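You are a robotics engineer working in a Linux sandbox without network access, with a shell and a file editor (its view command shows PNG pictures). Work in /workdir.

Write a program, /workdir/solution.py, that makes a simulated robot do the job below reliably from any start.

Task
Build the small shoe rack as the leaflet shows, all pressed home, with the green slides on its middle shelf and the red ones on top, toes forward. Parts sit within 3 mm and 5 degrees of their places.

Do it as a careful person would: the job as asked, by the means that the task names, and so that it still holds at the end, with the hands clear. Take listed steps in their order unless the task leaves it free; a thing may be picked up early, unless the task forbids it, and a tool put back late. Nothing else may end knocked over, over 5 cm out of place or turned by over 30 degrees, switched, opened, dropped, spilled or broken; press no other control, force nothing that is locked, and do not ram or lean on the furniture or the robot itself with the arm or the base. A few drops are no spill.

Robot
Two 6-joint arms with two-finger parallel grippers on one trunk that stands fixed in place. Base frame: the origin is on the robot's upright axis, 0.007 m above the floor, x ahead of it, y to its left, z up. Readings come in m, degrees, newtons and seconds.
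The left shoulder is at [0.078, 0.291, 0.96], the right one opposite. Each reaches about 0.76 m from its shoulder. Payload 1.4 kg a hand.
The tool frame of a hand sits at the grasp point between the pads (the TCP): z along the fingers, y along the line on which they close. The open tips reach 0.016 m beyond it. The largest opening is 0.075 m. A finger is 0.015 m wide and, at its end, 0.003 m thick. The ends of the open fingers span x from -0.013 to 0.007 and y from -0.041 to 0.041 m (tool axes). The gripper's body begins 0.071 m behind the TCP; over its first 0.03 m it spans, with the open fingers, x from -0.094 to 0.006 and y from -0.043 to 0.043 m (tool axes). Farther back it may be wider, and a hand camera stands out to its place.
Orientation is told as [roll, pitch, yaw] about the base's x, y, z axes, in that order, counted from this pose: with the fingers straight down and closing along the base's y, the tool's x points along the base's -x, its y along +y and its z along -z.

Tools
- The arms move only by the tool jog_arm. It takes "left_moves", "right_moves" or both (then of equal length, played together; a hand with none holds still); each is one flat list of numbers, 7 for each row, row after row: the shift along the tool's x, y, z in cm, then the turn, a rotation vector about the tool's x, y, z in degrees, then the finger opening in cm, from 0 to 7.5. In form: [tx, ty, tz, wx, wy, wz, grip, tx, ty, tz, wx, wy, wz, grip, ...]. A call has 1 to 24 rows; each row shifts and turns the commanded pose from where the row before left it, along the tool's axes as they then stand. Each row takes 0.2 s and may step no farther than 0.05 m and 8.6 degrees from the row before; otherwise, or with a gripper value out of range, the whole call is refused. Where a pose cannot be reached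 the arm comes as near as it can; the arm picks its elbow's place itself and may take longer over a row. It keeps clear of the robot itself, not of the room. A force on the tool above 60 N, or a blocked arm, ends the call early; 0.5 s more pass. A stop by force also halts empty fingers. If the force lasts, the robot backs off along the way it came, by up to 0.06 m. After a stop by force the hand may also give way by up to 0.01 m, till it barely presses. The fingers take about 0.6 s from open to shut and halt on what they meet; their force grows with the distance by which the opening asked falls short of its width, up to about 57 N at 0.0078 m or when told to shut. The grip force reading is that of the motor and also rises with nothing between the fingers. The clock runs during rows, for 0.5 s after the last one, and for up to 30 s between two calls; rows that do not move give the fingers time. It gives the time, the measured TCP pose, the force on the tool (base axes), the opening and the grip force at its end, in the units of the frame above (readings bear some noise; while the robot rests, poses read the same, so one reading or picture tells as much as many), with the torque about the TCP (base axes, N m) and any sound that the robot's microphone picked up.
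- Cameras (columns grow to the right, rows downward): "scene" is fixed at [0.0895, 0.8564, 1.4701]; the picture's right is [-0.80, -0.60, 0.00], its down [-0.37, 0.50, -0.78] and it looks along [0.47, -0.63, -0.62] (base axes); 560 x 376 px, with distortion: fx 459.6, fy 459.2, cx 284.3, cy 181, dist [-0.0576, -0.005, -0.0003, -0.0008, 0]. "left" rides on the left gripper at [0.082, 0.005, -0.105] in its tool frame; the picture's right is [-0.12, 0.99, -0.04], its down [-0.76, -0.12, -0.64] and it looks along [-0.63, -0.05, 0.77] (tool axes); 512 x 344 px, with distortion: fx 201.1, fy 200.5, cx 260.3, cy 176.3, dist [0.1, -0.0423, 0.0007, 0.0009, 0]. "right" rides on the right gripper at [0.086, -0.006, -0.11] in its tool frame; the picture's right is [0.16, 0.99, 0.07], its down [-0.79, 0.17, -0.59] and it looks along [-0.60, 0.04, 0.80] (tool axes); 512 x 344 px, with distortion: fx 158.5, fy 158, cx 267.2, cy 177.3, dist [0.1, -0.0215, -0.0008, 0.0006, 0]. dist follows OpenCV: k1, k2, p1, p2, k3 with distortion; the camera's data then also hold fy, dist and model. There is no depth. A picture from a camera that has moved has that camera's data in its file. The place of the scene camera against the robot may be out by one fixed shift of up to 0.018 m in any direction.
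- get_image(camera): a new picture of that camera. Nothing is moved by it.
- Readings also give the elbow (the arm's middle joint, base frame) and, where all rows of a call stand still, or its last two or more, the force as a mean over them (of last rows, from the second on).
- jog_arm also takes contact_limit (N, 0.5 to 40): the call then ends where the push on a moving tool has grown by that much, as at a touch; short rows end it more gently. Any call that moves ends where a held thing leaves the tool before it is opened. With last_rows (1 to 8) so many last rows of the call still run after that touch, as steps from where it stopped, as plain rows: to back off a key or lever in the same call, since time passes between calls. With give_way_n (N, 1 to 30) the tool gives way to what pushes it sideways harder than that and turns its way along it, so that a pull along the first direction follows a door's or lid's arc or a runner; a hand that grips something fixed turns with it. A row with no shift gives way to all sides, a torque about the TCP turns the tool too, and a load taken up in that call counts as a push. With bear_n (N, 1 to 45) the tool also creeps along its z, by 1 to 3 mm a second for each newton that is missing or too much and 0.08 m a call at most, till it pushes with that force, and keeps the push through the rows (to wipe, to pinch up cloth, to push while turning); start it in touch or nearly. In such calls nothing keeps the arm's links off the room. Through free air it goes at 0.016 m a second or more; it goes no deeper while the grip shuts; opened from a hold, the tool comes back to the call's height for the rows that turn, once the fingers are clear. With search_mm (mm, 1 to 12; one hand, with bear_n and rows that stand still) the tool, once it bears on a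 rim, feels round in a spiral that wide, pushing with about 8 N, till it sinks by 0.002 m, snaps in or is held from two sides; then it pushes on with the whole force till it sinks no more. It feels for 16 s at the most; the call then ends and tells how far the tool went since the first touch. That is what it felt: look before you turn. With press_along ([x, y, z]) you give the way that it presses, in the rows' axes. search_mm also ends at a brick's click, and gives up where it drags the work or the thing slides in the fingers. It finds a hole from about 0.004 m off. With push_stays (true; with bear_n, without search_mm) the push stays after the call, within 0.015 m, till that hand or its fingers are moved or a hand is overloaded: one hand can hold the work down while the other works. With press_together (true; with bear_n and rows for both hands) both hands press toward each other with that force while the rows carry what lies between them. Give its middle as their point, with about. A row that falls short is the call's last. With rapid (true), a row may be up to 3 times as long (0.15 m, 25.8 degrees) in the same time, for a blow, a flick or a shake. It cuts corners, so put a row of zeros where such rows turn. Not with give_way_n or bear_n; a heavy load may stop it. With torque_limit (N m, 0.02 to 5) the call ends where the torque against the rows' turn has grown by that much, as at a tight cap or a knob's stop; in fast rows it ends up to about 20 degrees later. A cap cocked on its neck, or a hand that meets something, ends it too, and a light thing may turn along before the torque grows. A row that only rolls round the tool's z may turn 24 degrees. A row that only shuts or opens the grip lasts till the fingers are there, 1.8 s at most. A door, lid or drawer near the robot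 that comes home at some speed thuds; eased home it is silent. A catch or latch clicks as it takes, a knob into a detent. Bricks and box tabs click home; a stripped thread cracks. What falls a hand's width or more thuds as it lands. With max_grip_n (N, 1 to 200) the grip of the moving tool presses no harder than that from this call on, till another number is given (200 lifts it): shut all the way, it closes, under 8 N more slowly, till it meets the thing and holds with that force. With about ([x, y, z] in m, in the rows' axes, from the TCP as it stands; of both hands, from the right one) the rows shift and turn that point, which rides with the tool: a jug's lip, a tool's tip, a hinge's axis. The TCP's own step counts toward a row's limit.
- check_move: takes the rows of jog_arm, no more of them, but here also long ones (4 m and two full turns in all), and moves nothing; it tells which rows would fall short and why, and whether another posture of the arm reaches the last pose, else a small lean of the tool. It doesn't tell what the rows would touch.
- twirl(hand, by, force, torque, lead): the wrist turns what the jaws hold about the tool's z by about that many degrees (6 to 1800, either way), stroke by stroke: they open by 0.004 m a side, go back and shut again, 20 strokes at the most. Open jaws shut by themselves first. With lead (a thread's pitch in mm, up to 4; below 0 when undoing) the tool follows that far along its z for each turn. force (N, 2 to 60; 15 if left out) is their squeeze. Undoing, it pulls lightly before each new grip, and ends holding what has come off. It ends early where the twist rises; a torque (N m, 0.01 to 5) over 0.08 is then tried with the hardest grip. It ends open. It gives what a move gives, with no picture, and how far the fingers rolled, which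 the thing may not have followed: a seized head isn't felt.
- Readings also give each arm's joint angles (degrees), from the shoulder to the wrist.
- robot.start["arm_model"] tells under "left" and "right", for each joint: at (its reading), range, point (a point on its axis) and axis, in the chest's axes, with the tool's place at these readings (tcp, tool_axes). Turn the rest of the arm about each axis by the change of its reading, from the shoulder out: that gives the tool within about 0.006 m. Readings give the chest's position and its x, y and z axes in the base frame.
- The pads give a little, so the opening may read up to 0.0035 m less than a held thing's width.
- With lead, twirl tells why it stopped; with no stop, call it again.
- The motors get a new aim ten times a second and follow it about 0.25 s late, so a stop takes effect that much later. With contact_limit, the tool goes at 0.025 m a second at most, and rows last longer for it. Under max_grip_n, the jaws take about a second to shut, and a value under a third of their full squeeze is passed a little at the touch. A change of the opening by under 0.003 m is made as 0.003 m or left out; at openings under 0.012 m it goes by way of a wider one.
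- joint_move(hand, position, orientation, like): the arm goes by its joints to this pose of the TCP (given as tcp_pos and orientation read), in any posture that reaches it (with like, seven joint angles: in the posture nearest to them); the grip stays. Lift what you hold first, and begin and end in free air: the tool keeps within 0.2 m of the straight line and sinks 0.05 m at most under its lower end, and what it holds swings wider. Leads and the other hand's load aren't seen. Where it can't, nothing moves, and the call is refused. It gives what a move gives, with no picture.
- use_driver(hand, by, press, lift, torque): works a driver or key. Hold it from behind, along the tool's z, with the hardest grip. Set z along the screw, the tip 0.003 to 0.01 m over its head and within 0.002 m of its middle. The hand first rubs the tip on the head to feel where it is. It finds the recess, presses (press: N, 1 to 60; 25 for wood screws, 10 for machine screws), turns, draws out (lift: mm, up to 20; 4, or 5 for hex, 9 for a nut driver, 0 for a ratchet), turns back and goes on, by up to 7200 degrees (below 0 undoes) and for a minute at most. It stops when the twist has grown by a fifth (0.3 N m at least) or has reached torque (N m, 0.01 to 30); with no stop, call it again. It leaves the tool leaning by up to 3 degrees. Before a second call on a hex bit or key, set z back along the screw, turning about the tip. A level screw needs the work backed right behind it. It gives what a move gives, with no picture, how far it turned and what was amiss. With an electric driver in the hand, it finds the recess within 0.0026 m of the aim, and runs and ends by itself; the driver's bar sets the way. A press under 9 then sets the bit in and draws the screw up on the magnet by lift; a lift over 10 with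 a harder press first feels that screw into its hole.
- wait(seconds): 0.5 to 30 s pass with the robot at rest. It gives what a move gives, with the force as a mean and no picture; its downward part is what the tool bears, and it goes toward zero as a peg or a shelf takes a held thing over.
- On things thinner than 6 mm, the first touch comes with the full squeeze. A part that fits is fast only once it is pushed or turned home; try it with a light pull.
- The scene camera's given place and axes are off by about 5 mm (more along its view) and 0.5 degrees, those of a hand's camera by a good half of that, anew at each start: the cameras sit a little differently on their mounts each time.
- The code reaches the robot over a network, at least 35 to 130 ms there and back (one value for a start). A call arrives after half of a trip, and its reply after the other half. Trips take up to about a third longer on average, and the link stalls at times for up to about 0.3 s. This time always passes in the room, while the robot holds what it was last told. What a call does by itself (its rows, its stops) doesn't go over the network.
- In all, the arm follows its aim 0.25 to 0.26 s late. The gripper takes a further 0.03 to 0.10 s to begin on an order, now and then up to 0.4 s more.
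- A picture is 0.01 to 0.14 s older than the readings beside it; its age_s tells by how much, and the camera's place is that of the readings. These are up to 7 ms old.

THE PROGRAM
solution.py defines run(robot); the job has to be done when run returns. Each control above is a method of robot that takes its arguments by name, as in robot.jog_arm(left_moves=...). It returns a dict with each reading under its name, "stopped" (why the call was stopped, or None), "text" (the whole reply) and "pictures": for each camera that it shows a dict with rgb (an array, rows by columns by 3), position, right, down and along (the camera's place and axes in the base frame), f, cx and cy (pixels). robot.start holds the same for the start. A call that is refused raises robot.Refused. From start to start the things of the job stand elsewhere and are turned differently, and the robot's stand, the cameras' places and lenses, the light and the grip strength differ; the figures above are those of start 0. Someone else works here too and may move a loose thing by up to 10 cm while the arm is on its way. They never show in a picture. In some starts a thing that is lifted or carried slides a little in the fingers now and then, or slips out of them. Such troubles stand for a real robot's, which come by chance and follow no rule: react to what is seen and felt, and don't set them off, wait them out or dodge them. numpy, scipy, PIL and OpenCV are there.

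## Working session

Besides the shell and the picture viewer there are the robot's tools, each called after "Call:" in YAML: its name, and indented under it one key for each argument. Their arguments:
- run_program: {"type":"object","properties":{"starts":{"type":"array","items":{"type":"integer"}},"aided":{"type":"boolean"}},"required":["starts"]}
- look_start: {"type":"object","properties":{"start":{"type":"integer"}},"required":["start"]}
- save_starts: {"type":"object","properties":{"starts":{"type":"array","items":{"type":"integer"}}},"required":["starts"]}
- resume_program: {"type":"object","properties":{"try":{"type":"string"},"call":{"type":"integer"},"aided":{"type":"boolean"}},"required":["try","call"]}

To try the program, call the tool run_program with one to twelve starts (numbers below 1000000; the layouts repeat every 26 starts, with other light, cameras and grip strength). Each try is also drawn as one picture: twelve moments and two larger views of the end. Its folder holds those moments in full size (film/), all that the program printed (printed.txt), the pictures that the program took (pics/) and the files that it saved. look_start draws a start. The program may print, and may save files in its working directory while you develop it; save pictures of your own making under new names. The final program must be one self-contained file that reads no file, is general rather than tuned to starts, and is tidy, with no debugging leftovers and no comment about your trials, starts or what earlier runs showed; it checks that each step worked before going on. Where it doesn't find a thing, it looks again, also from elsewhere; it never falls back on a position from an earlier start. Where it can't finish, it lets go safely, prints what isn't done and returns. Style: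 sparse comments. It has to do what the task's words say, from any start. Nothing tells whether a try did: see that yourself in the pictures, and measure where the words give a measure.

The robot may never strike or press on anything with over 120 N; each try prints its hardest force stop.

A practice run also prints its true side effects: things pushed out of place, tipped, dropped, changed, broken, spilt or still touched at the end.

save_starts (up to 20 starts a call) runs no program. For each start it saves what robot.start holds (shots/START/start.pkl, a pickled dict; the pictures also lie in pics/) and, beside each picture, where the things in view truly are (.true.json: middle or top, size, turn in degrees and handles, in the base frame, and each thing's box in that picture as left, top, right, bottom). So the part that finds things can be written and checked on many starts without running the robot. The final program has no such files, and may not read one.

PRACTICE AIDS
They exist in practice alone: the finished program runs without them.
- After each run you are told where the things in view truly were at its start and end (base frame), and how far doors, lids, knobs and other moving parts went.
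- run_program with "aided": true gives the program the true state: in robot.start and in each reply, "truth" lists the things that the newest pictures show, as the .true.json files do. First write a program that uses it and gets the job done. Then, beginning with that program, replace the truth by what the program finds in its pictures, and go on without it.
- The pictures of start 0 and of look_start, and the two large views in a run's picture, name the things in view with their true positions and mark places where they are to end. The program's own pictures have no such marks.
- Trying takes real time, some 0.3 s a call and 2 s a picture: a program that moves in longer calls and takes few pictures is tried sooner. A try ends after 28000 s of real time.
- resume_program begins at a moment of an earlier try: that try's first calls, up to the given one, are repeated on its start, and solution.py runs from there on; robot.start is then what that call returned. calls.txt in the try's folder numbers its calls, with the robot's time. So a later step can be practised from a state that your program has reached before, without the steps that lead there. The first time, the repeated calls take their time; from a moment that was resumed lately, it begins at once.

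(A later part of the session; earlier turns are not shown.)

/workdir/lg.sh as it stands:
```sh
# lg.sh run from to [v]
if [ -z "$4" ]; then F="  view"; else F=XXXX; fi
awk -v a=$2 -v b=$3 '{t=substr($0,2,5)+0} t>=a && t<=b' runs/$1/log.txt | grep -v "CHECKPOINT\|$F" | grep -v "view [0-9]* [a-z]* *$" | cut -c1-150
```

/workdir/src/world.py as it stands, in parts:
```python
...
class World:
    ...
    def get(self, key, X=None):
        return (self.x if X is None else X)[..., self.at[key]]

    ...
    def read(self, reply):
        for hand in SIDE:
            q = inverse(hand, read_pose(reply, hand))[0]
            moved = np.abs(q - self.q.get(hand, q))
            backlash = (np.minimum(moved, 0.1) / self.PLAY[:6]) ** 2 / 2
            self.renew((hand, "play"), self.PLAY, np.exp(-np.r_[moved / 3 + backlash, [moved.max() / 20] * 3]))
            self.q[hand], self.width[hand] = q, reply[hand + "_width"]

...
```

Call:
run_program:
  starts: [55,67,160,161,162,163,164,165,166,167]
  aided: true

```text
start 55: the program ran to its end; ended at 1387 s after 1102 calls; force stops 0; side effects: none; picture: runs/046_start55/film.png
truly, at the start (base frame, m): small blue shelf middle [0.536, 0.178, 0.76], turned -82.0 degrees; small green slide middle [0.512, 0.578, 0.771], turned 5.0 degrees; small green slide middle [0.606, -0.2, 0.771], turned 1.0 degrees; small red slide middle [0.439, -0.227, 0.771], turned 1.0 degrees; small red slide middle [0.335, 0.549, 0.771], turned 5.0 degrees; small cream shelf middle [0.384, 0.427, 0.755], turned 7.0 degrees; small pink shelf middle [0.517, -0.077, 0.76], turned 7.0 degrees; short tube middle [0.41, 0.044, 0.819], turned 139.0 degrees; short tube middle [0.358, 0.043, 0.819], turned 84.0 degrees; short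 tube middle [0.407, 0.12, 0.819], turned 147.0 degrees; short tube middle [0.356, 0.118, 0.819], turned -152.0 degrees; short tube middle [0.405, 0.195, 0.819], turned 158.0 degrees; short tube middle [0.353, 0.193, 0.819], turned -136.0 degrees; short tube middle [0.402, 0.27, 0.819], turned -106.0 degrees; short tube middle [0.351, 0.268, 0.819], turned -6.0 degrees; tube block middle [0.38, 0.156, 0.758], turned 92.0 degrees
truly, at the end (base frame, m): small blue shelf middle [0.533, 0.169, 0.76], turned -80.0 degrees; small green slide middle [0.543, 0.11, 0.943], turned -170.0 degrees; small green slide middle [0.523, 0.23, 0.943], turned -170.0 degrees; small red slide middle [0.544, 0.111, 1.083], turned -169.0 degrees; small red slide middle [0.522, 0.23, 1.083], turned -170.0 degrees; small cream shelf middle [0.533, 0.169, 0.9], turned -80.0 degrees; small pink shelf middle [0.533, 0.169, 1.04], turned 100.0 degrees; short tube middle [0.441, 0.304, 0.972], turned 132.0 degrees; short tube middle [0.492, 0.012, 0.972], turned 107.0 degrees; short tube middle [0.574, 0.327, 0.972], turned -174.0 degrees; short tube middle [0.625, 0.035, 0.972], turned -152.0 degrees; short tube middle [0.492, 0.012, 0.832], turned -150.0 degrees; short tube middle [0.441, 0.303, 0.832], turned 173.0 degrees; short tube middle [0.574, 0.327, 0.832], turned -83.0 degrees; short tube middle [0.625, 0.036, 0.832], turned 47.0 degrees; tube block middle [0.384, 0.155, 0.758], turned 92.0 degrees
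DONE
['the green slide lies off its place', 'a move ended early: stopped in row 7 (right hand):', "the cream shelf isn't seen where it should be"]
cpu 192 MB 631

start 67: the program ran to its end; ended at 1135 s after 835 calls; force stops 0; side effects: none; picture: runs/046_start67/film.png
truly, at the start (base frame, m): small blue shelf middle [0.54, 0.143, 0.757], turned -91.0 degrees; small green slide middle [0.342, 0.513, 0.766], turned -111.0 degrees; small green slide middle [0.394, -0.256, 0.766], turned -133.0 degrees; small red slide middle [0.513, 0.558, 0.766], turned -10.0 degrees; small red slide middle [0.562, -0.245, 0.766], turned -10.0 degrees; small cream shelf middle [0.495, -0.107, 0.757], turned -2.0 degrees; small pink shelf middle [0.447, 0.367, 0.757], turned -163.0 degrees; short tube middle [0.381, 0.03, 0.807], turned 103.0 degrees; short tube middle [0.336, 0.026, 0.807], turned -60.0 degrees; short tube middle [0.375, 0.095, 0.807], turned -6.0 degrees; short tube middle [0.33, 0.091, 0.807], turned -130.0 degrees; short tube middle [0.369, 0.16, 0.807], turned -28.0 degrees; short tube middle [0.324, 0.156, 0.807], turned 136.0 degrees; short tube middle [0.363, 0.225, 0.807], turned 82.0 degrees; short tube middle [0.319, 0.221, 0.807], turned -91.0 degrees; tube block middle [0.35, 0.125, 0.755], turned 95.0 degrees
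truly, at the end (base frame, m): small blue shelf middle [0.541, 0.143, 0.757], turned -92.0 degrees; small green slide middle [0.54, 0.091, 0.916], turned 179.0 degrees; small green slide middle [0.544, 0.195, 0.916], turned 178.0 degrees; small red slide middle [0.539, 0.091, 1.037], turned 179.0 degrees; small red slide middle [0.543, 0.196, 1.037], turned 179.0 degrees; small cream shelf middle [0.541, 0.143, 0.878], turned 88.0 degrees; small pink shelf middle [0.541, 0.143, 0.999], turned 89.0 degrees; short tube middle [0.596, 0.013, 0.819], turned -142.0 degrees; short tube middle [0.486, 0.273, 0.94], turned 69.0 degrees; short tube middle [0.603, 0.27, 0.819], turned 92.0 degrees; short tube middle [0.479, 0.017, 0.819], turned -84.0 degrees; short tube middle [0.486, 0.273, 0.819], turned -4.0 degrees; short tube middle [0.479, 0.016, 0.94], turned -170.0 degrees; short tube middle [0.603, 0.27, 0.94], turned 106.0 degrees; short tube middle [0.596, 0.013, 0.94], turned -67.0 degrees; tube block middle [0.354, 0.124, 0.755], turned 94.0 degrees
DONE
["the red slide isn't seen where it should be"]
cpu 154 MB 435

start 160: the program ran to its end; ended at 1282 s after 948 calls; force stops 0; side effects: none; picture: runs/046_start160/film.png
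truly, at the start (base frame, m): small blue shelf middle [0.597, 0.027, 0.772], turned -93.0 degrees; small green slide middle [0.497, 0.421, 0.782], turned 20.0 degrees; small green slide middle [0.583, -0.37, 0.782], turned -26.0 degrees; small red slide middle [0.437, -0.361, 0.782], turned -15.0 degrees; small red slide middle [0.668, 0.406, 0.782], turned -171.0 degrees; small cream shelf middle [0.534, -0.21, 0.772], turned -3.0 degrees; small pink shelf middle [0.592, 0.273, 0.772], turned -176.0 degrees; short tube middle [0.45, -0.081, 0.827], turned -48.0 degrees; short tube middle [0.402, -0.076, 0.827], turned 36.0 degrees; short tube middle [0.456, -0.011, 0.827], turned 125.0 degrees; short tube middle [0.408, -0.006, 0.827], turned -21.0 degrees; short tube middle [0.463, 0.059, 0.827], turned 8.0 degrees; short tube middle [0.415, 0.064, 0.827], turned -116.0 degrees; short tube middle [0.47, 0.129, 0.827], turned 24.0 degrees; short tube middle [0.422, 0.134, 0.827], turned -103.0 degrees
truly, at the end (base frame, m): small blue shelf middle [0.593, 0.026, 0.772], turned -93.0 degrees; small green slide middle [0.59, -0.031, 0.943], turned 177.0 degrees; small green slide middle [0.594, 0.083, 0.943], turned 177.0 degrees; small red slide middle [0.595, 0.082, 1.074], turned 177.0 degrees; small red slide middle [0.59, -0.029, 1.074], turned 177.0 degrees; small cream shelf middle [0.593, 0.026, 0.903], turned 87.0 degrees; small pink shelf middle [0.593, 0.026, 1.033], turned 87.0 degrees; short tube middle [0.648, -0.116, 0.839], turned -150.0 degrees; short tube middle [0.523, -0.109, 0.839], turned -67.0 degrees; short tube middle [0.663, 0.16, 0.839], turned -97.0 degrees; short tube middle [0.649, -0.116, 0.969], turned -49.0 degrees; short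 tube middle [0.537, 0.167, 0.839], turned 55.0 degrees; short tube middle [0.523, -0.109, 0.969], turned 157.0 degrees; short tube middle [0.537, 0.167, 0.969], turned 87.0 degrees; short tube middle [0.663, 0.161, 0.969], turned -100.0 degrees
DONE
['the green slide lies off its place', 'the red slide lies off its place', 'a move ended early: stopped in row 6 (right hand):']
cpu 220 MB 432

start 161: the program ran to its end; ended at 1412 s after 1170 calls; force stops 0; side effects: none; picture: runs/046_start161/film.png
truly, at the start (base frame, m): small blue shelf middle [0.532, -0.069, 0.764], turned -99.0 degrees; small green slide middle [0.44, -0.453, 0.774], turned 144.0 degrees; small green slide middle [0.631, 0.295, 0.774], turned -22.0 degrees; small red slide middle [0.293, -0.4, 0.774], turned 167.0 degrees; small red slide middle [0.484, 0.34, 0.774], turned 159.0 degrees; small cream shelf middle [0.478, 0.205, 0.759], turned -13.0 degrees; small pink shelf middle [0.408, -0.297, 0.764], turned -15.0 degrees; short tube middle [0.356, -0.139, 0.818], turned -152.0 degrees; short tube middle [0.31, -0.126, 0.818], turned 9.0 degrees; short tube middle [0.375, -0.072, 0.818], turned -153.0 degrees; short tube middle [0.329, -0.059, 0.818], turned 166.0 degrees; short tube middle [0.393, -0.005, 0.818], turned 10.0 degrees; short tube middle [0.347, 0.008, 0.818], turned -73.0 degrees; short tube middle [0.411, 0.062, 0.818], turned -91.0 degrees; short tube middle [0.365, 0.075, 0.818], turned 107.0 degrees; tube block middle [0.361, -0.032, 0.762], turned 75.0 degrees
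truly, at the end (base frame, m): small blue shelf middle [0.533, -0.074, 0.764], turned -98.0 degrees; small green slide middle [0.541, -0.019, 0.933], turned 173.0 degrees; small green slide middle [0.527, -0.129, 0.933], turned 172.0 degrees; small red slide middle [0.524, -0.129, 1.062], turned 173.0 degrees; small red slide middle [0.539, -0.019, 1.062], turned 173.0 degrees; small cream shelf middle [0.533, -0.074, 0.893], turned -98.0 degrees; small pink shelf middle [0.533, -0.074, 1.022], turned 82.0 degrees; short tube middle [0.49, 0.07, 0.959], turned -115.0 degrees; short tube middle [0.453, -0.201, 0.959], turned -74.0 degrees; short tube middle [0.576, -0.218, 0.959], turned 155.0 degrees; short tube middle [0.453, -0.202, 0.83], turned 114.0 degrees; short tube middle [0.49, 0.07, 0.83], turned 15.0 degrees; short tube middle [0.614, 0.053, 0.959], turned -50.0 degrees; short tube middle [0.577, -0.218, 0.83], turned 172.0 degrees; short tube middle [0.614, 0.053, 0.83], turned 144.0 degrees; tube block middle [0.362, -0.032, 0.762], turned 75.0 degrees
DONE
['the green slide lies off its place', "the pink shelf didn't get to its place", "the pink shelf didn't get to its place", 'the red slide lies off its place']
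cpu 214 MB 448

start 162: the program ran to its end; ended at 1017 s after 770 calls; force stops 0; side effects: none; picture: runs/046_start162/film.png
truly, at the start (base frame, m): small blue shelf middle [0.426, 0.019, 0.775], turned 80.0 degrees; small green slide middle [0.366, 0.446, 0.784], turned -17.0 degrees; small green slide middle [0.388, -0.333, 0.784], turned -7.0 degrees; small red slide middle [0.522, 0.411, 0.784], turned 174.0 degrees; small red slide middle [0.221, -0.331, 0.784], turned 171.0 degrees; small cream shelf middle [0.364, 0.323, 0.769], turned 171.0 degrees; small pink shelf middle [0.348, -0.21, 0.775], turned 173.0 degrees; short tube middle [0.274, -0.046, 0.826], turned -25.0 degrees; short tube middle [0.231, -0.031, 0.826], turned -79.0 degrees; short tube middle [0.295, 0.018, 0.826], turned -58.0 degrees; short tube middle [0.252, 0.032, 0.826], turned -132.0 degrees; short tube middle [0.316, 0.081, 0.826], turned 110.0 degrees; short tube middle [0.273, 0.095, 0.826], turned 48.0 degrees; short tube middle [0.338, 0.144, 0.826], turned 86.0 degrees; short tube middle [0.294, 0.159, 0.826], turned 83.0 degrees; tube block middle [0.284, 0.057, 0.773], turned 72.0 degrees
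truly, at the end (base frame, m): small blue shelf middle [0.429, 0.017, 0.775], turned 80.0 degrees; small green slide middle [0.42, -0.036, 0.937], turned 170.0 degrees; small green slide middle [0.437, 0.068, 0.937], turned 170.0 degrees; small red slide middle [0.42, -0.036, 1.061], turned 170.0 degrees; small red slide middle [0.437, 0.07, 1.061], turned 171.0 degrees; small cream shelf middle [0.429, 0.017, 0.899], turned 81.0 degrees; small pink shelf middle [0.429, 0.017, 1.023], turned -99.0 degrees; short tube middle [0.392, 0.156, 0.962], turned 59.0 degrees; short tube middle [0.349, -0.103, 0.962], turned -126.0 degrees; short tube middle [0.467, -0.123, 0.962], turned -94.0 degrees; short tube middle [0.348, -0.103, 0.838], turned -168.0 degrees; short tube middle [0.392, 0.156, 0.838], turned 71.0 degrees; short tube middle [0.51, 0.136, 0.962], turned 132.0 degrees; short tube middle [0.466, -0.123, 0.838], turned -25.0 degrees; short tube middle [0.51, 0.136, 0.838], turned 166.0 degrees
DONE
['the green slide lies off its place']
cpu 164 MB 399

start 163: the program ran to its end; ended at 1132 s after 877 calls; force stops 0; side effects: none; picture: runs/046_start163/film.png
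truly, at the start (base frame, m): small blue shelf middle [0.552, -0.068, 0.767], turned -71.0 degrees; small green slide middle [0.426, -0.48, 0.776], turned 39.0 degrees; small green slide middle [0.539, 0.323, 0.776], turned 20.0 degrees; small red slide middle [0.378, 0.284, 0.776], turned 171.0 degrees; small red slide middle [0.727, -0.423, 0.776], turned 4.0 degrees; small cream shelf middle [0.472, 0.172, 0.767], turned -163.0 degrees; small pink shelf middle [0.524, -0.311, 0.767], turned -161.0 degrees; short tube middle [0.415, -0.195, 0.817], turned -93.0 degrees; short tube middle [0.371, -0.2, 0.817], turned -144.0 degrees; short tube middle [0.408, -0.131, 0.817], turned -152.0 degrees; short tube middle [0.364, -0.135, 0.817], turned -7.0 degrees; short tube middle [0.402, -0.066, 0.817], turned 72.0 degrees; short tube middle [0.357, -0.071, 0.817], turned -176.0 degrees; short tube middle [0.395, -0.002, 0.817], turned 161.0 degrees; short tube middle [0.351, -0.006, 0.817], turned 52.0 degrees; tube block middle [0.383, -0.101, 0.765], turned 96.0 degrees
truly, at the end (base frame, m): small blue shelf middle [0.558, -0.066, 0.767], turned -72.0 degrees; small green slide middle [0.543, -0.017, 0.924], turned -161.0 degrees; small green slide middle [0.575, -0.115, 0.924], turned -161.0 degrees; small red slide middle [0.541, -0.017, 1.045], turned -162.0 degrees; small red slide middle [0.574, -0.117, 1.045], turned -163.0 degrees; small cream shelf middle [0.558, -0.066, 0.887], turned 108.0 degrees; small pink shelf middle [0.558, -0.066, 1.007], turned -72.0 degrees; short tube middle [0.462, 0.036, 0.949], turned -125.0 degrees; short tube middle [0.543, -0.206, 0.949], turned 154.0 degrees; short tube middle [0.573, 0.073, 0.949], turned -125.0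 degrees; short tube middle [0.462, 0.036, 0.828], turned -25.0 degrees; short tube middle [0.543, -0.206, 0.828], turned 100.0 degrees; short tube middle [0.653, -0.169, 0.949], turned 167.0 degrees; short tube middle [0.572, 0.073, 0.828], turned 140.0 degrees; tube block middle [0.392, -0.097, 0.765], turned 96.0 degrees
DONE
['the red slide lies off its place', 'the red slide lies off its place']
cpu 149 MB 422

start 164: the program ran to its end; ended at 1100 s after 891 calls; force stops 0; side effects: none; picture: runs/046_start164/film.png
truly, at the start (base frame, m): small blue shelf middle [0.487, -0.007, 0.773], turned -110.0 degrees; small green slide middle [0.414, -0.359, 0.783], turned 169.0 degrees; small green slide middle [0.63, 0.378, 0.783], turned -152.0 degrees; small red slide middle [0.276, -0.337, 0.783], turned 143.0 degrees; small red slide middle [0.442, 0.423, 0.783], turned 172.0 degrees; small cream shelf middle [0.394, -0.234, 0.773], turned -14.0 degrees; small pink shelf middle [0.473, 0.272, 0.773], turned 166.0 degrees; short tube middle [0.344, -0.04, 0.825], turned 144.0 degrees; short tube middle [0.299, -0.03, 0.825], turned -85.0 degrees; short tube middle [0.358, 0.025, 0.825], turned 127.0 degrees; short tube middle [0.313, 0.035, 0.825], turned -105.0 degrees; short tube middle [0.372, 0.091, 0.825], turned 32.0 degrees; short tube middle [0.327, 0.1, 0.825], turned 140.0 degrees; short tube middle [0.386, 0.156, 0.825], turned 168.0 degrees; short tube middle [0.341, 0.166, 0.825], turned 29.0 degrees; tube block middle [0.342, 0.063, 0.771], turned 78.0 degrees
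truly, at the end (base frame, m): small blue shelf middle [0.488, -0.007, 0.773], turned -110.0 degrees; small green slide middle [0.468, -0.058, 0.936], turned 159.0 degrees; small green slide middle [0.505, 0.043, 0.936], turned 161.0 degrees; small red slide middle [0.469, -0.057, 1.06], turned 159.0 degrees; small red slide middle [0.506, 0.044, 1.06], turned 160.0 degrees; small cream shelf middle [0.488, -0.007, 0.897], turned 70.0 degrees; small pink shelf middle [0.488, -0.007, 1.022], turned 70.0 degrees; short tube middle [0.589, 0.096, 0.837], turned -90.0 degrees; short tube middle [0.387, -0.111, 0.837], turned -62.0 degrees; short tube middle [0.5, -0.152, 0.837], turned 88.0 degrees; short tube middle [0.476, 0.137, 0.837], turned -173.0 degrees; short tube middle [0.499, -0.152, 0.961], turned -6.0 degrees; short tube middle [0.589, 0.096, 0.961], turned -137.0 degrees; short tube middle [0.387, -0.111, 0.961], turned 161.0 degrees; short tube middle [0.476, 0.137, 0.961], turned 96.0 degrees
DONE
['the green slide lies off its place', 'the green slide lies off its place', 'the green slide lies off its place', 'a move ended early: stopped in row 9 (right hand):']
cpu 163 MB 441

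start 165: the program ran to its end; ended at 1005 s after 797 calls; force stops 0; side effects: none; picture: runs/046_start165/film.png
truly, at the start (base frame, m): small blue shelf middle [0.478, 0.017, 0.761], turned -105.0 degrees; small green slide middle [0.238, -0.347, 0.771], turned 133.0 degrees; small green slide middle [0.383, -0.369, 0.771], turned 161.0 degrees; small red slide middle [0.482, 0.422, 0.771], turned 6.0 degrees; small red slide middle [0.618, 0.381, 0.771], turned 0.0 degrees; small cream shelf middle [0.374, -0.221, 0.761], turned 164.0 degrees; small pink shelf middle [0.504, 0.277, 0.761], turned 165.0 degrees; short tube middle [0.32, -0.043, 0.817], turned -52.0 degrees; short tube middle [0.274, -0.027, 0.817], turned 52.0 degrees; short tube middle [0.344, 0.025, 0.817], turned -85.0 degrees; short tube middle [0.298, 0.042, 0.817], turned 17.0 degrees; short tube middle [0.368, 0.094, 0.817], turned 12.0 degrees; short tube middle [0.322, 0.11, 0.817], turned 173.0 degrees; short tube middle [0.392, 0.162, 0.817], turned -160.0 degrees; short tube middle [0.345, 0.178, 0.817], turned 145.0 degrees; tube block middle [0.333, 0.068, 0.759], turned 71.0 degrees
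truly, at the end (base frame, m): small blue shelf middle [0.478, 0.018, 0.761], turned -105.0 degrees; small green slide middle [0.464, -0.036, 0.937], turned 166.0 degrees; small green slide middle [0.493, 0.074, 0.937], turned 166.0 degrees; small red slide middle [0.492, 0.075, 1.072], turned 166.0 degrees; small red slide middle [0.464, -0.038, 1.072], turned 165.0 degrees; small cream shelf middle [0.478, 0.018, 0.895], turned -105.0 degrees; small pink shelf middle [0.478, 0.018, 1.03], turned 75.0 degrees; short tube middle [0.577, 0.14, 0.83], turned 58.0 degrees; short tube middle [0.38, -0.103, 0.83], turned 116.0 degrees; short tube middle [0.505, -0.136, 0.83], turned 145.0 degrees; short tube middle [0.451, 0.172, 0.83], turned -6.0 degrees; short tube middle [0.38, -0.103, 0.964], turned -16.0 degrees; short tube middle [0.505, -0.136, 0.964], turned 104.0 degrees; short tube middle [0.451, 0.172, 0.964], turned -156.0 degrees; short tube middle [0.577, 0.14, 0.964], turned -136.0 degrees
DONE
['the green slide has moved', 'the green slide lies off its place']
cpu 146 MB 427

start 166: the program ran to its end; ended at 994 s after 793 calls; force stops 0; side effects: none; picture: runs/046_start166/film.png
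truly, at the start (base frame, m): small blue shelf middle [0.468, 0.098, 0.774], turned -85.0 degrees; small green slide middle [0.499, -0.275, 0.784], turned -175.0 degrees; small green slide middle [0.454, 0.47, 0.784], turned -155.0 degrees; small red slide middle [0.303, -0.326, 0.784], turned 33.0 degrees; small red slide middle [0.213, 0.483, 0.784], turned 88.0 degrees; small cream shelf middle [0.399, 0.325, 0.774], turned -175.0 degrees; small pink shelf middle [0.441, -0.164, 0.774], turned -173.0 degrees; short tube middle [0.342, -0.021, 0.828], turned 21.0 degrees; short tube middle [0.294, -0.024, 0.828], turned 21.0 degrees; short tube middle [0.338, 0.048, 0.828], turned -86.0 degrees; short tube middle [0.291, 0.046, 0.828], turned 67.0 degrees; short tube middle [0.335, 0.118, 0.828], turned 107.0 degrees; short tube middle [0.287, 0.116, 0.828], turned -39.0 degrees; short tube middle [0.331, 0.188, 0.828], turned 170.0 degrees; short tube middle [0.283, 0.185, 0.828], turned -171.0 degrees; tube block middle [0.313, 0.082, 0.772], turned 93.0 degrees
truly, at the end (base frame, m): small blue shelf middle [0.471, 0.095, 0.774], turned -85.0 degrees; small green slide middle [0.466, 0.15, 0.944], turned -174.0 degrees; small green slide middle [0.477, 0.038, 0.944], turned -174.0 degrees; small red slide middle [0.475, 0.039, 1.074], turned -175.0 degrees; small red slide middle [0.464, 0.151, 1.074], turned -174.0 degrees; small cream shelf middle [0.471, 0.095, 0.904], turned -85.0 degrees; small pink shelf middle [0.471, 0.095, 1.034], turned -85.0 degrees; short tube middle [0.421, -0.048, 0.97], turned -37.0 degrees; short tube middle [0.396, 0.226, 0.97], turned 114.0 degrees; short tube middle [0.52, 0.237, 0.97], turned -8.0 degrees; short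 tube middle [0.546, -0.036, 0.97], turned 85.0 degrees; short tube middle [0.421, -0.048, 0.84], turned 154.0 degrees; short tube middle [0.396, 0.226, 0.84], turned -67.0 degrees; short tube middle [0.521, 0.237, 0.84], turned -97.0 degrees; short tube middle [0.546, -0.037, 0.84], turned -108.0 degrees
DONE
["the cream shelf isn't seen where it should be", 'the green slide lies off its place']
cpu 141 MB 461

start 167: the program ran to its end; ended at 1040 s after 834 calls; force stops 0; side effects: none; picture: runs/046_start167/film.png
truly, at the start (base frame, m): small blue shelf middle [0.473, 0.004, 0.766], turned -92.0 degrees; small green slide middle [0.37, 0.43, 0.776], turned -173.0 degrees; small green slide middle [0.514, 0.412, 0.776], turned 6.0 degrees; small red slide middle [0.286, -0.363, 0.776], turned -8.0 degrees; small red slide middle [0.52, -0.381, 0.776], turned 3.0 degrees; small cream shelf middle [0.429, 0.285, 0.766], turned 175.0 degrees; small pink shelf middle [0.378, -0.234, 0.766], turned 180.0 degrees; short tube middle [0.298, -0.066, 0.82], turned -98.0 degrees; short tube middle [0.252, -0.054, 0.82], turned 123.0 degrees; short tube middle [0.315, 0.001, 0.82], turned 134.0 degrees; short tube middle [0.269, 0.013, 0.82], turned -48.0 degrees; short tube middle [0.332, 0.068, 0.82], turned 84.0 degrees; short tube middle [0.286, 0.08, 0.82], turned 126.0 degrees; short tube middle [0.349, 0.135, 0.82], turned -159.0 degrees; short tube middle [0.303, 0.147, 0.82], turned 28.0 degrees; tube block middle [0.301, 0.04, 0.764], turned 76.0 degrees
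truly, at the end (base frame, m): small blue shelf middle [0.467, 0.002, 0.766], turned -93.0 degrees; small green slide middle [0.469, 0.057, 0.934], turned 177.0 degrees; small green slide middle [0.464, -0.054, 0.934], turned 177.0 degrees; small red slide middle [0.465, -0.053, 1.063], turned 177.0 degrees; small red slide middle [0.471, 0.057, 1.063], turned 177.0 degrees; small cream shelf middle [0.467, 0.002, 0.895], turned 87.0 degrees; small pink shelf middle [0.467, 0.002, 1.023], turned -93.0 degrees; short tube middle [0.413, 0.141, 0.96], turned 5.0 degrees; short tube middle [0.398, -0.131, 0.96], turned 59.0 degrees; short tube middle [0.522, -0.138, 0.96], turned 101.0 degrees; short tube middle [0.398, -0.131, 0.832], turned -83.0 degrees; short tube middle [0.413, 0.142, 0.832], turned 35.0 degrees; short tube middle [0.537, 0.135, 0.96], turned -133.0 degrees; short tube middle [0.522, -0.138, 0.832], turned -177.0 degrees; short tube middle [0.537, 0.134, 0.832], turned 129.0 degrees; tube block middle [0.303, 0.04, 0.764], turned 76.0 degrees
DONE
[]
cpu 154 MB 424
```

```bash
cd /workdir; for s in 55 67 160 161 164 165 166; do echo == $s; grep -B0 "TROUBLE\|ROBOT.*\(stopped\|thud\)" runs/046_start$s/log.txt | grep -v "lies off" | cut -c1-200; done; ls runs/046_start160 | grep -v "^[ovc][0-9s]"
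cat > t39.py <<'EOF'
import pickle,glob,numpy as np,sys
E=[]
for d in sorted(sum((glob.glob(f'runs/{r}_start*') for r in sys.argv[1:]),[])):
    if 'DONE' not in open(d+'/printed.txt').read(): continue
    got={}
    for f in sorted(glob.glob(d+'/v*.pkl'))[-6:]:
        T=pickle.load(open(f,'rb'))['truth']
        for nm in('blue shelf','pink shelf','green slide','red slide','short tube'):
            L=[t for t in T if nm in t['name']]
            if len(L)>=len(got.get(nm,[])) and L: got[nm]=L
    P=np.array([t['centre'] for t in got['short tube']])[:,:2]
    if len(P)<8: continue
    c=P.mean(0);u,s,vt=np.linalg.svd(P-c);lat=vt[0]*np.sign(vt[0,1]);fw=vt[1]*-np.sign(vt[1,0])
    sz=np.abs((P-c)@lat).mean()/0.137
    out=[]
    for nm in('green slide','red slide'):
        for t in sorted(got[nm],key=lambda t:t['centre'][1]):
            p=np.array(t['centre'][:2])-c;e=[1000*p@fw,1000*(p@lat-np.sign(p@lat)*0.056*sz),(t['yaw']-np.degrees(np.arctan2(fw[1],fw[0]))+180)%360-180]
            out.append('%4.1f %4.1f %2.0f'%tuple(e));E.append([nm[0]=='g',np.sign(p@lat)]+e)
    print(d[5:],'%.3f'%sz,' | '.join(out))
E=np.array(E)
for g in(1,0):
    for s in(-1,1): e=E[(E[:,0]==g)&(E[:,1]==s),2:];print(g,s,e.mean(0).round(2),e.std(0).round(2))
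print(np.sort(np.hypot(E[:,2],E[:,3]))[-10:].round(1),len(E))
EOF
grep -n "CORNERS =\|SLIDE_AT\|CORNER" src/shapes.py | head; python t39.py 044 046
```

```text
== 55
--
[  511 #382] ROBOT stopped in row 7 (right hand): the held thing left the tool; the commanded pose is now the measured one []
[  511 #383] TROUBLE a move ended early: stopped in row 7 (right hand): the held thing left the tool; the commanded pose is now the measured one
--
[  677 #518] TROUBLE the cream shelf isn't seen where it should be
== 67
[  921 #686] TROUBLE the red slide isn't seen where it should be
== 160
--
--
[ 1142 #853] ROBOT stopped in row 6 (right hand): the held thing left the tool; the commanded pose is now the measured one []
[ 1142 #854] TROUBLE a move ended early: stopped in row 6 (right hand): the held thing left the tool; the commanded pose is now the measured one
== 161
--
[  922 #762] TROUBLE the pink shelf didn't get to its place
--
[ 1055 #878] TROUBLE the pink shelf didn't get to its place
--
== 164
--
--
--
[ 1008 #820] ROBOT stopped in row 9 (right hand): the held thing left the tool; the commanded pose is now the measured one ['heard: thud']
[ 1008 #821] TROUBLE a move ended early: stopped in row 9 (right hand): the held thing left the tool; the commanded pose is now the measured one
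== 165
[  319 #247] TROUBLE the green slide has moved
--
== 166
[  227 #177] TROUBLE the cream shelf isn't seen where it should be
--
calls.pkl
calls.txt
film
film.png
log.txt
moves.pkl
pics
printed.txt
solution.py
7:CORNERS = np.array([[-1, 1, 0], [1, 1, 0], [-1, -1, 0], [1, -1, 0]]) * np.r_[BOSS_AT, 0]
15:SLIDE_AT, SLIDE_SPOTS = 0.056, np.array([[-0.03, 0, 0], [0.03, 0, 0]])
118:SHELF = Shape([box_corners(*PLATE_BOX)] + [c + BOSS for c in CORNERS], 0.003, 0.0035,
119:              [PLATE_BOX] + [[c - [0.011, 0.011, SHELF_HEIGHT], c + [0.011, 0.011, 0]] for c in CORNERS], shelf_pattern())
044_start41 0.938 -0.3  2.0  1 |  1.3 -0.0 -0 | -1.3  2.0  1 | -0.7 -0.0 -0
044_start43 1.028  1.4  0.8  1 |  0.8  1.0  1 |  1.4  0.8  1 |  1.7 -0.0  1
044_start47 1.034 -0.1  1.3  0 | -0.6 -0.5 -1 |  2.1  0.9 -1 |  1.0  1.0  0
044_start49 1.045  2.1  0.8  0 |  0.4 -1.1  0 |  1.1  0.9  2 |  0.5 -0.1 -1
044_start51 1.012  0.4  1.7 -0 |  0.1  0.2 -0 | -0.1 -0.2 -0 | -0.2 -0.8 -0
044_start53 0.969 -0.1  0.1 -1 | -1.0 -0.1 -0 | -0.1  0.1 -0 | -1.0 -0.1  1
044_start60 0.960  1.3  2.0 -0 | -0.3 -0.8 -0 |  1.9  0.7 -0 | -0.0  0.2  1
046_start160 1.010 -0.0 -0.2 -0 |  1.8  0.8 -0 |  0.1  1.8 -0 |  0.8 -0.1 -0
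046_start162 0.958  0.4  0.4 -0 |  0.9 -1.6 -0 |  0.4  0.4 -0 |  1.2  0.4  1
046_start164 0.962  1.6 -0.4 -1 |  0.9 -0.6  1 |  1.0  0.9 -1 |  0.3  0.7 -0
046_start165 1.039  0.2  2.1  1 | -0.3 -0.5  1 | -0.3  0.1 -0 |  1.0  0.2  1
046_start166 1.003 -0.9 -0.8  1 | -0.3 -0.6  1 |  1.0  0.4 -0 |  1.6  0.6  1
046_start67 0.937 -0.4  0.4  1 | -1.6 -0.6 -0 |  0.6  0.3  1 | -0.6  0.4  1
1 -1 [0.43 0.79 0.03] [0.86 0.93 0.72]
1 1 [ 0.16 -0.33  0.03] [0.93 0.69 0.47]
0 -1 [0.6  0.71 0.03] [0.91 0.63 0.82]
0 1 [0.44 0.18 0.26] [0.84 0.44 0.47]
[1.8 1.8 2.  2.  2.1 2.1 2.2 2.2 2.4 2.4] 52
```

```bash
cd /workdir && sed -n 1,20p src/shapes.py; bash lg.sh 046_start55 490 700; echo; bash lg.sh 046_start160 1120 1200; echo;  bash lg.sh 046_start164 985 1060
```

```text
# ---------------------------------------------------------------- shapes, at their nominal size

SHELF_HALF, SHELF_HEIGHT, PLATE, SKIRT = np.array([0.1476, 0.0726]), 0.030, 0.004, 0.017
BOSS_AT, BOSS_RADIUS, SOCKET_RADIUS, SOCKET_DEPTH = np.array([0.1376, 0.0625]), 0.0124, 0.0084, 0.012
CORNERS = np.array([[-1, 1, 0], [1, 1, 0], [-1, -1, 0], [1, -1, 0]]) * np.r_[BOSS_AT, 0]
SLOT_PITCH, RIM_AT = np.array([0.0564, 0.0255]), 0.0659
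HUBS = np.array([[-0.0868, 0, 0], [0.0868, 0, 0]])
TUBE_RADIUS, TUBE_LENGTH = 0.008, 0.127
STOREY = TUBE_LENGTH + SHELF_HEIGHT - 2 * SOCKET_DEPTH
BLOCK_HALF, BLOCK_HEIGHT = np.array([0.13, 0.042]), 0.026
BLOCK_HOLES = np.array([[x, y, 0.006] for x in (-0.105, -0.035, 0.035, 0.105) for y in (-0.024, 0.024)])
SLIDE_HALF, SLIDE_WIDTH, SLIDE_HEIGHT, SOLE, STRAP = 0.0675, 0.056, 0.0505, 0.015, (-0.0038, 0.0376)
SLIDE_AT, SLIDE_SPOTS = 0.056, np.array([[-0.03, 0, 0], [0.03, 0, 0]])


def ring(radius, z, n=24):
    a = np.linspace(0, 2 * np.pi, n, endpoint=False)
    return np.stack([radius * np.cos(a), radius * np.sin(a), np.full(n, z)], 1)
[  494 #372] > take right green slide4 tilt 25
[  504 #381] grip miss [-1.   0.8  0.6] [ 0.02 -0.4   0.16] nudge 0.0 75.0
[  507 #382] width 0.0465 0.06024132466290145
[  511 #382] ROBOT stopped in row 7 (right hand): the held thing left the tool; the commanded pose is now the measured one []
[  511 #383] TROUBLE a move ended early: stopped in row 7 (right hand): the held thing left the tool; the commanded pose is now the measured one
[  511 #383] > draw_back
[  513 #385] > release right
[  518 #389] > review
[  530 #394] > take right green slide4 tilt 25
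[  536 #403] grip miss [-2.9  0.3  0.9] [ 0.07 -0.55 -0.37] nudge 0.0 75.0
[  541 #405] width 0.0465 0.06023575243131863
[  542 #406] > put_down right 
[  546 #409] slip [-0.8  0.  -1. ] [-0.32 -0.08 -0.56]
[  549 #412] slip [-1.   0.  -1.6] [-0.38 -0.51 -0.56]
[  552 #415] slip [-1.2  0.  -1.9] [-0.31 -0.51 -0.59]
[  555 #416] > release right
[  566 #420] > take left green slide4 tilt 33
[  576 #429] grip miss [-0.6 -1.4  0.2] [ 0.05 -0.25  0.3 ] nudge 0.0 75.0
[  580 #430] width 0.045 0.06022565113246706
[  585 #434] slip [-1.  -0.1 -0. ] [ 0.2   0.33 -0.04]
[  588 #437] slip [-1.9 -0.  -1.2] [-0.14  4.35  0.02]
[  591 #440] slip [-0.8 -0.1 -0.2] [-0.32  0.47 -0.02]
[  591 #440] > watch right  
[  601 #448] seen [-1.1  0.7  6.4] [-1.1  0.6  6.9] [ 0.3  1.  -0.7] aim [0. 0.]
[  604 #451] seen [0.3 1.3 2.1] [0.3 1.1 2.4] [ 0.6 -0.5  0.6] aim [0. 0.]
[  608 #454] seen [0.4 0.6 3.1] [0.4 0.5 3. ] [-0.8  0.6 -0.2] aim [0. 0.]
[  610 #457] seen [0.4 1.3 0.5] [0.4 1.2 0.4] [-0.8 -0.5  3.5] aim [0. 0.]
[  610 #457] > release left cream shelf0
[  615 #463] slide off [-0.2 -1.  -0. ] [ 0.01  0.06 -0.14]
[  615 #463] STEP 7 a tube on the cream shelf
[  621 #464] > take left tube12 tilt 72
[  629 #473] grip miss [ 0.6  0.5 -0.2] [-0.09  0.1   0.11] nudge 0.0 40.0
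[  631 #474] width 0.0161 0.01720884759410799
[  636 #477] slip [0.4 0.  0.5] [ 0.09 -0.03 -0.33]
[  639 #479] slip [ 0.7 -0.1  0.5] [ 0.08  0.22 -0.25]
[  639 #479] > watch right  
[  647 #487] seen [ 1.  -1.6  5.5] [ 4.9 -0.8  0.4] aim [0. 0.]
[  650 #490] seen [-1.  -0.5  3.2] [ 5.  -1.2  0.3] aim [0. 0.]
[  653 #493] seen [-0.3  0.4  4.8] [ 3.5 -1.5  0.8] aim [0. 0.]
[  656 #496] seen [ 0.9  0.7 -3.5] [ 2.4 -0.4  2. ] aim [0. 0.]
[  658 #499] seen [ 1.7 -0.2 -5.3] [0.5 1.9 5.1] aim [0. 0.]
[  659 #502] seen [ 7.2 -1.4 -5.9] [0.3 2.2 7.7] aim [0. 0.]
[  659 #502] landed beside
[  663 #505] seen [-1.8  1.1  1.5] [-1.1 -0.3 -0.5] aim [-1.8  0.9]
[  665 #508] seen [-0.9  0.3 -4.9] [ 2.6 -0.5  0.1] aim [-1.8  0.9]
[  667 #511] seen [ -0.5   0.9 -11.1] [3.5 0.2 0.3] aim [-1.8  0.9]
[  677 #518] TROUBLE the cream shelf isn't seen where it should be
[  677 #518] > draw_back
[  680 #520] > review
[  698 #543] slip [ 0. -0. -0.] [-0.03  0.04  0.  ]
[  698 #543] > watch right  

[ 1126 #842] > take right red slide6 tilt 0
[ 1135 #851] grip miss [-2.9  1.7 -0.8] [ 0.12 -0.96  0.03] nudge 0.0 75.0
[ 1140 #853] width 0.0412 0.05620337994809911
[ 1142 #853] ROBOT stopped in row 6 (right hand): the held thing left the tool; the commanded pose is now the measured one []
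[ 1142 #854] TROUBLE a move ended early: stopped in row 6 (right hand): the held thing left the tool; the commanded pose is now the measured one
[ 1142 #854] > draw_back
[ 1144 #856] > release right
[ 1149 #860] > review
[ 1171 #871] > take right red slide6 tilt 15
[ 1179 #880] grip miss [-1.7  0.6  0. ] [ 0.05 -0.33  0.12] nudge 0.0 75.0
[ 1183 #881] width 0.0352 0.05620521664305578
[ 1185 #882] > put_down right 
[ 1192 #885] slip [-0.1 -0.1  0. ] [-0.16  0.63 -1.55]
[ 1195 #888] slip [ 0.  -0.1 -0.1] [-0.06  0.8  -1.55]
[ 1198 #891] slip [ 0.1 -0.1 -0.2] [ 0.01  1.04 -1.71]

[  986 #806] > take right red slide7 tilt 49
[  996 #815] grip miss [ 1.4  0.7 -0.2] [0.31 0.41 0.06] nudge 0.0 75.0
[ 1000 #816] width 0.0339 0.05357532483753919
[ 1006 #820] slip [-0.3 -0.  -0.3] [0.03 0.22 0.21]
[ 1008 #820] ROBOT stopped in row 9 (right hand): the held thing left the tool; the commanded pose is now the measured one ['heard: thud']
[ 1008 #821] TROUBLE a move ended early: stopped in row 9 (right hand): the held thing left the tool; the commanded pose is now the measured one
[ 1008 #821] > draw_back
[ 1010 #823] > release right
[ 1015 #827] > review
[ 1030 #833] > take right red slide7 tilt 49
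[ 1038 #842] grip miss [ 0.1  0.3 -0.2] [-0.14  0.42  0.12] nudge 0.0 75.0
[ 1042 #843] width 0.0339 0.05357313599903826
[ 1054 #847] slip [ 0.1 -0.1 -0.5] [0.14 0.18 0.07]
[ 1057 #850] slip [ 0.4 -0.1 -0.8] [-0.02  0.45  0.06]
[ 1060 #853] slip [ 0.4 -0.1 -0.7] [-0.09  0.39 -0.1 ]
```

```bash
cd /workdir && bash lg.sh 046_start161 800 925 | cut -c1-140 | head -50; echo; bash lg.sh 046_start166 215 245 v; echo;  bash lg.sh 046_start67 905 930 v
```

```text
[  806 #658] seen [ 2.5 -0.9  7.2] [ 0.9 -0.6  5.5] [ 2.8 -0.1  1.4] [ 1.2  0.1 -0.3] [ 0.6 -0.1  0.9] aim [0. 0.]
[  809 #661] seen [ 7.4 -9.3  7.2] [-12.7  -5.3   7.4] [ 9.2 -0.2  5.7] [-10.9   3.8   5.9] [ 1.4 -0.7  0.5] aim [0. 0.]
[  813 #664] seen [-10.7  10.5   0.4] [10.6  7.9  0.7] [-11.8   0.8   5.5] [ 9.6 -1.8  5.8] [ 0.5 -0.1  1.2] aim [0. 0.]
[  818 #667] seen [1.5 0.5 6.3] [-13.4   3.3   5.4] [2.9 7.2 1.2] [-12.   10.    0.2] [ 0.3 -0.2  1.2] aim [0. 0.]
[  821 #670] seen [-1.9  2.3 -1.2] [10.5  0.6 -2.4] [-2.4 -3.4  6.1] [ 9.9 -5.   4.9] [ 0.9 -0.6  1.1] aim [0. 0.]
[  825 #673] seen [ 3.4 -4.4  6.9] [-5.2 -2.9  7.6] [ 4.2 -0.6 -0.1] [-4.4  1.   0.6] [-0.3 -0.2  0.6] aim [0. 0.]
[  832 #681] seen [0.3 0.9 0.2] [ 0.6  0.8 -0.2] [0.3 0.7 2.5] [0.6 0.6 2.1] [-0.4  0.4 -0.2] aim [0. 0.]
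[  835 #684] seen [ 1.6  0.3 -1.8] [-0.1  0.5 -2.3] [ 1.8  1.  -1. ] [ 0.1  1.3 -1.5] [-0.3  0.2  1.1] aim [0. 0.]
[  835 #684] landed beside
[  838 #687] seen [ 1.5 -1.5  8.1] [ 2.6 -1.7 10.8] [ 1.5 -2.1  2. ] [ 2.7 -2.3  4.7] [-0.7  0.9  0.3] aim [-0.8 -0.3]
[  842 #690] seen [-4.4  0.7  0.3] [-3.2  0.5  1.1] [-4.4  0.1  5.2] [-3.2 -0.   6. ] [-1.7  0.6  0.6] aim [-0.8 -0.3]
[  845 #693] seen [ 5.4 -7.5  9.3] [-10.2  -4.6   8.1] [ 6.9 -0.4  3.3] [-8.7  2.5  2.2] [ 0.4 -0.3  0.8] aim [-0.8 -0.3]
[  849 #696] seen [-6.5  6.6  0.1] [7.6 4.7 0.3] [-7.2  0.2  5.2] [ 6.9 -1.7  5.3] [ 1.  -0.9  0.7] aim [-0.8 -0.3]
[  853 #699] seen [ 5.6 -8.6  6.9] [-10.5  -5.6   5.1] [ 7.  -1.3  1.8] [-9.   1.8  0. ] [0.2 0.7 0.6] aim [-0.8 -0.3]
[  856 #700] > watch right  
[  864 #708] seen [-4.9  2.7  6.2] [-1.3  2.2  3.2] [-5.1  1.1  6.9] [-1.6  0.6  3.9] [1.1 1.  0.4] aim [-0.8 -0.3]
[  868 #711] seen [-0.7 -0.5  2.2] [-0.9 -0.5  2.1] [-0.6 -0.4  2.4] [-0.9 -0.3  2.3] [-1.2  0.5  0.5] aim [-0.8 -0.3]
[  870 #714] seen [-0.4 -0.5 -1.3] [-0.3 -0.5 -0.1] [-0.4 -0.6 -2. ] [-0.3 -0.6 -0.8] [ 0.2 -0.6  1.2] aim [-0.8 -0.3]
[  872 #717] seen [ 2.8 -1.2  6.5] [-2.8 -0.2  6.5] [ 3.5  1.3 -2.1] [-2.2  2.3 -2.1] [-0.4  0.9  1.5] aim [-0.8 -0.3]
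[  872 #717] landed beside
[  876 #720] seen [ 0.1 -3.6  0.5] [-0.  -3.5  2.5] [ 0.3 -3.5  4.7] [ 0.1 -3.4  6.7] [0.2 1.1 1.4] aim [-1.4 -0.7]
[  879 #723] seen [-4.6  1.1  0.9] [-0.5  0.5 -0.7] [-4.9 -0.8  2.3] [-0.8 -1.4  0.8] [ 1.  -0.3  0.5] aim [-1.4 -0.7]
[  883 #726] seen [ 2.6 -6.   0.5] [-10.3  -3.7   0.7] [ 3.7 -0.2  1.2] [-9.2  2.2  1.4] [-0.3  0.6  0.3] aim [-1.4 -0.7]
[  886 #729] seen [-3.5  2.7  2.3] [2.3 1.8 4.5] [-3.9  0.   2.5] [ 1.9 -0.8  4.7] [ 0.4 -0.1  0.1] aim [-1.4 -0.7]
[  894 #737] seen [-2.4  1.1  6.9] [0.7 0.7 6.1] [-2.6 -0.3  6.8] [ 0.5 -0.7  6. ] [0.2 1.  0.3] aim [-1.4 -0.7]
[  897 #740] seen [-1.5 -1.5  2.5] [-0.8 -1.6  2.5] [-1.6 -1.9  2.2] [-0.9 -2.   2.3] [1.2 0.1 0.9] aim [-1.4 -0.7]
[  900 #743] seen [-2.7  0.1  0.2] [-0.6 -0.2 -0.4] [-2.8 -0.9 -1.5] [-0.8 -1.2 -2.1] [0.5 0.6 2.7] aim [-1.4 -0.7]
[  900 #743] landed beside
[  903 #746] seen [ 0.9 -2.3  3.1] [-0.1 -2.2  3.6] [ 1.  -1.9  3.6] [-0.  -1.7  4. ] [-1.2  1.1  0.5] aim [ 0.2 -1.7]
[  906 #749] seen [ 2.4 -2.8 -1.5] [-1.9 -2.1 -0.7] [ 2.8 -0.8 -2.3] [-1.6 -0.1 -1.5] [-0.3 -0.5  1. ] aim [ 0.2 -1.7]
[  906 #749] landed beside
[  910 #752] seen [-0.2  0.2  3.2] [-0.9  0.3  5. ] [-0.2  0.5  3.1] [-0.8  0.6  4.8] [ 0.7 -0.3  1.2] aim [-1.3  0.4]
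[  912 #755] seen [-3.9  4.2  7.6] [-10.3   5.3   7.4] [-3.2  7.1 -0.7] [-9.6  8.2 -1. ] [ 1.4 -0.4  1.5] aim [-1.3  0.4]
[  912 #755] landed beside
[  916 #758] seen [ 1.8 -3.6 -2.2] [ 5.4 -4.1  2.3] [ 1.8 -5.1  3.6] [ 5.4 -5.6  8.1] [-0.4 -0.2  1.3] aim [-0.8 -0. ]
[  919 #761] seen [ 0.2 -0.8 11.7] [-3.3 -0.1  7.2] [0.6 0.9 5.3] [-2.9  1.5  0.7] [-1.   0.2  0.7] aim [-0.8 -0. ]
[  922 #762] TROUBLE the pink shelf didn't get to its place
[  922 #762] > draw_back
[  924 #764] > review

[  215 #168] ROBOT None ['heard: snap']
[  216 #170] > release left
[  220 #173] STEP 4 the cream shelf
[  224 #174] > take left cream shelf0 tilt 42
[  227 #177]   view 87 left bl2(116,0.97,1.5) !cr0(43,0.10,0.8) !cr0(48,0.11,0.3) !cr0(231,0.51,3.1) !cr0(315,0.00,2.7)
[  227 #177]   view 88 scene bl2(192,1.00,0.3) !cr0(19,0.10,0.1) pi1(528,1.00,0.2) !cr0(19,0.10,0.1) !cr0(123,0.00,3.0) !cr0(125,0.00,1.2)
[  227 #177] TROUBLE the cream shelf isn't seen where it should be
[  227 #177] > draw_back
[  230 #179] > review
[  234 #184]   view 89 scene pi1(527,1.00,0.1) bl2(124,0.99,0.2) !cr0(248,0.53,2.9) !cr0(249,0.53,2.8) S:cr0=473,0.96 BL3(420,0.93,0.2) gr4(105,0.91,0
[  234 #184]   view 90 left bl2(513,0.99,1.2) cr0(286,1.00,0.7) pi1(262,0.99,1.4) gr4(113,0.93,0.9)
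[  234 #184]   view 91 right pi1(583,0.98,1.2) bl2(450,0.99,0.7) BL3(211,0.93,0.6) gr5(104,0.89,1.5) re6(55,0.89,1.4)
[  239 #185] > take left cream shelf0 tilt 15
[  242 #188]   view 92 left bl2(228,0.96,2.8) cr0(370,0.99,1.4)
[  242 #188]   view 93 scene bl2(428,1.00,0.3) cr0(234,0.92,0.1) pi1(528,1.00,0.3)
[  243 #191]   view 94 left bl2(202,0.99,0.9) cr0(369,0.98,0.5)
[  243 #191]   view 95 scene bl2(438,1.00,0.2) cr0(214,0.91,0.1) pi1(527,1.00,0.2)

[  909 #682] STEP 14 a red slide
[  917 #683] > take left red slide6 tilt 15
[  921 #686]   view 346 left bl1(247,0.83,1.1) !re6(0,0.00,0.0) !re6(0,0.00,0.0) !re6(0,0.00,0.0) !re6(10,0.08,4.5)
[  921 #686]   view 347 scene bl1(298,0.98,0.5) cr0(140,0.84,0.3) pi2(388,0.71,1.1) !re6(0,0.00,0.0) !re6(0,0.00,0.0) !re6(0,0.00,0.0) !re6(47,0.40,5.
[  921 #686] TROUBLE the red slide isn't seen where it should be
[  921 #686] > draw_back
[  924 #688] > review
[  927 #692]   view 348 scene bl1(300,0.99,0.2) pi2(395,0.74,0.7) cr0(128,0.82,0.3) BL3(221,1.00,0.2) gr4(53,0.95,0.4) gr5(59,0.89,0.3) !re6(0,0.00,0.
[  927 #692]   view 349 left bl1(378,0.95,0.5) pi2(163,0.87,3.0) cr0(150,0.88,0.7) BL3(198,1.00,0.9) gr4(112,0.93,0.4) gr5(48,0.80,0.2) re6(89,0.98,1.
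[  927 #692]   view 350 right bl1(349,0.90,0.8) cr0(94,0.82,0.3) BL3(147,0.99,0.4) gr4(63,0.78,0.5) gr5(83,0.89,0.3) re7(112,0.99,2.0)
[  927 #692] > take left red slide6 tilt 15
```

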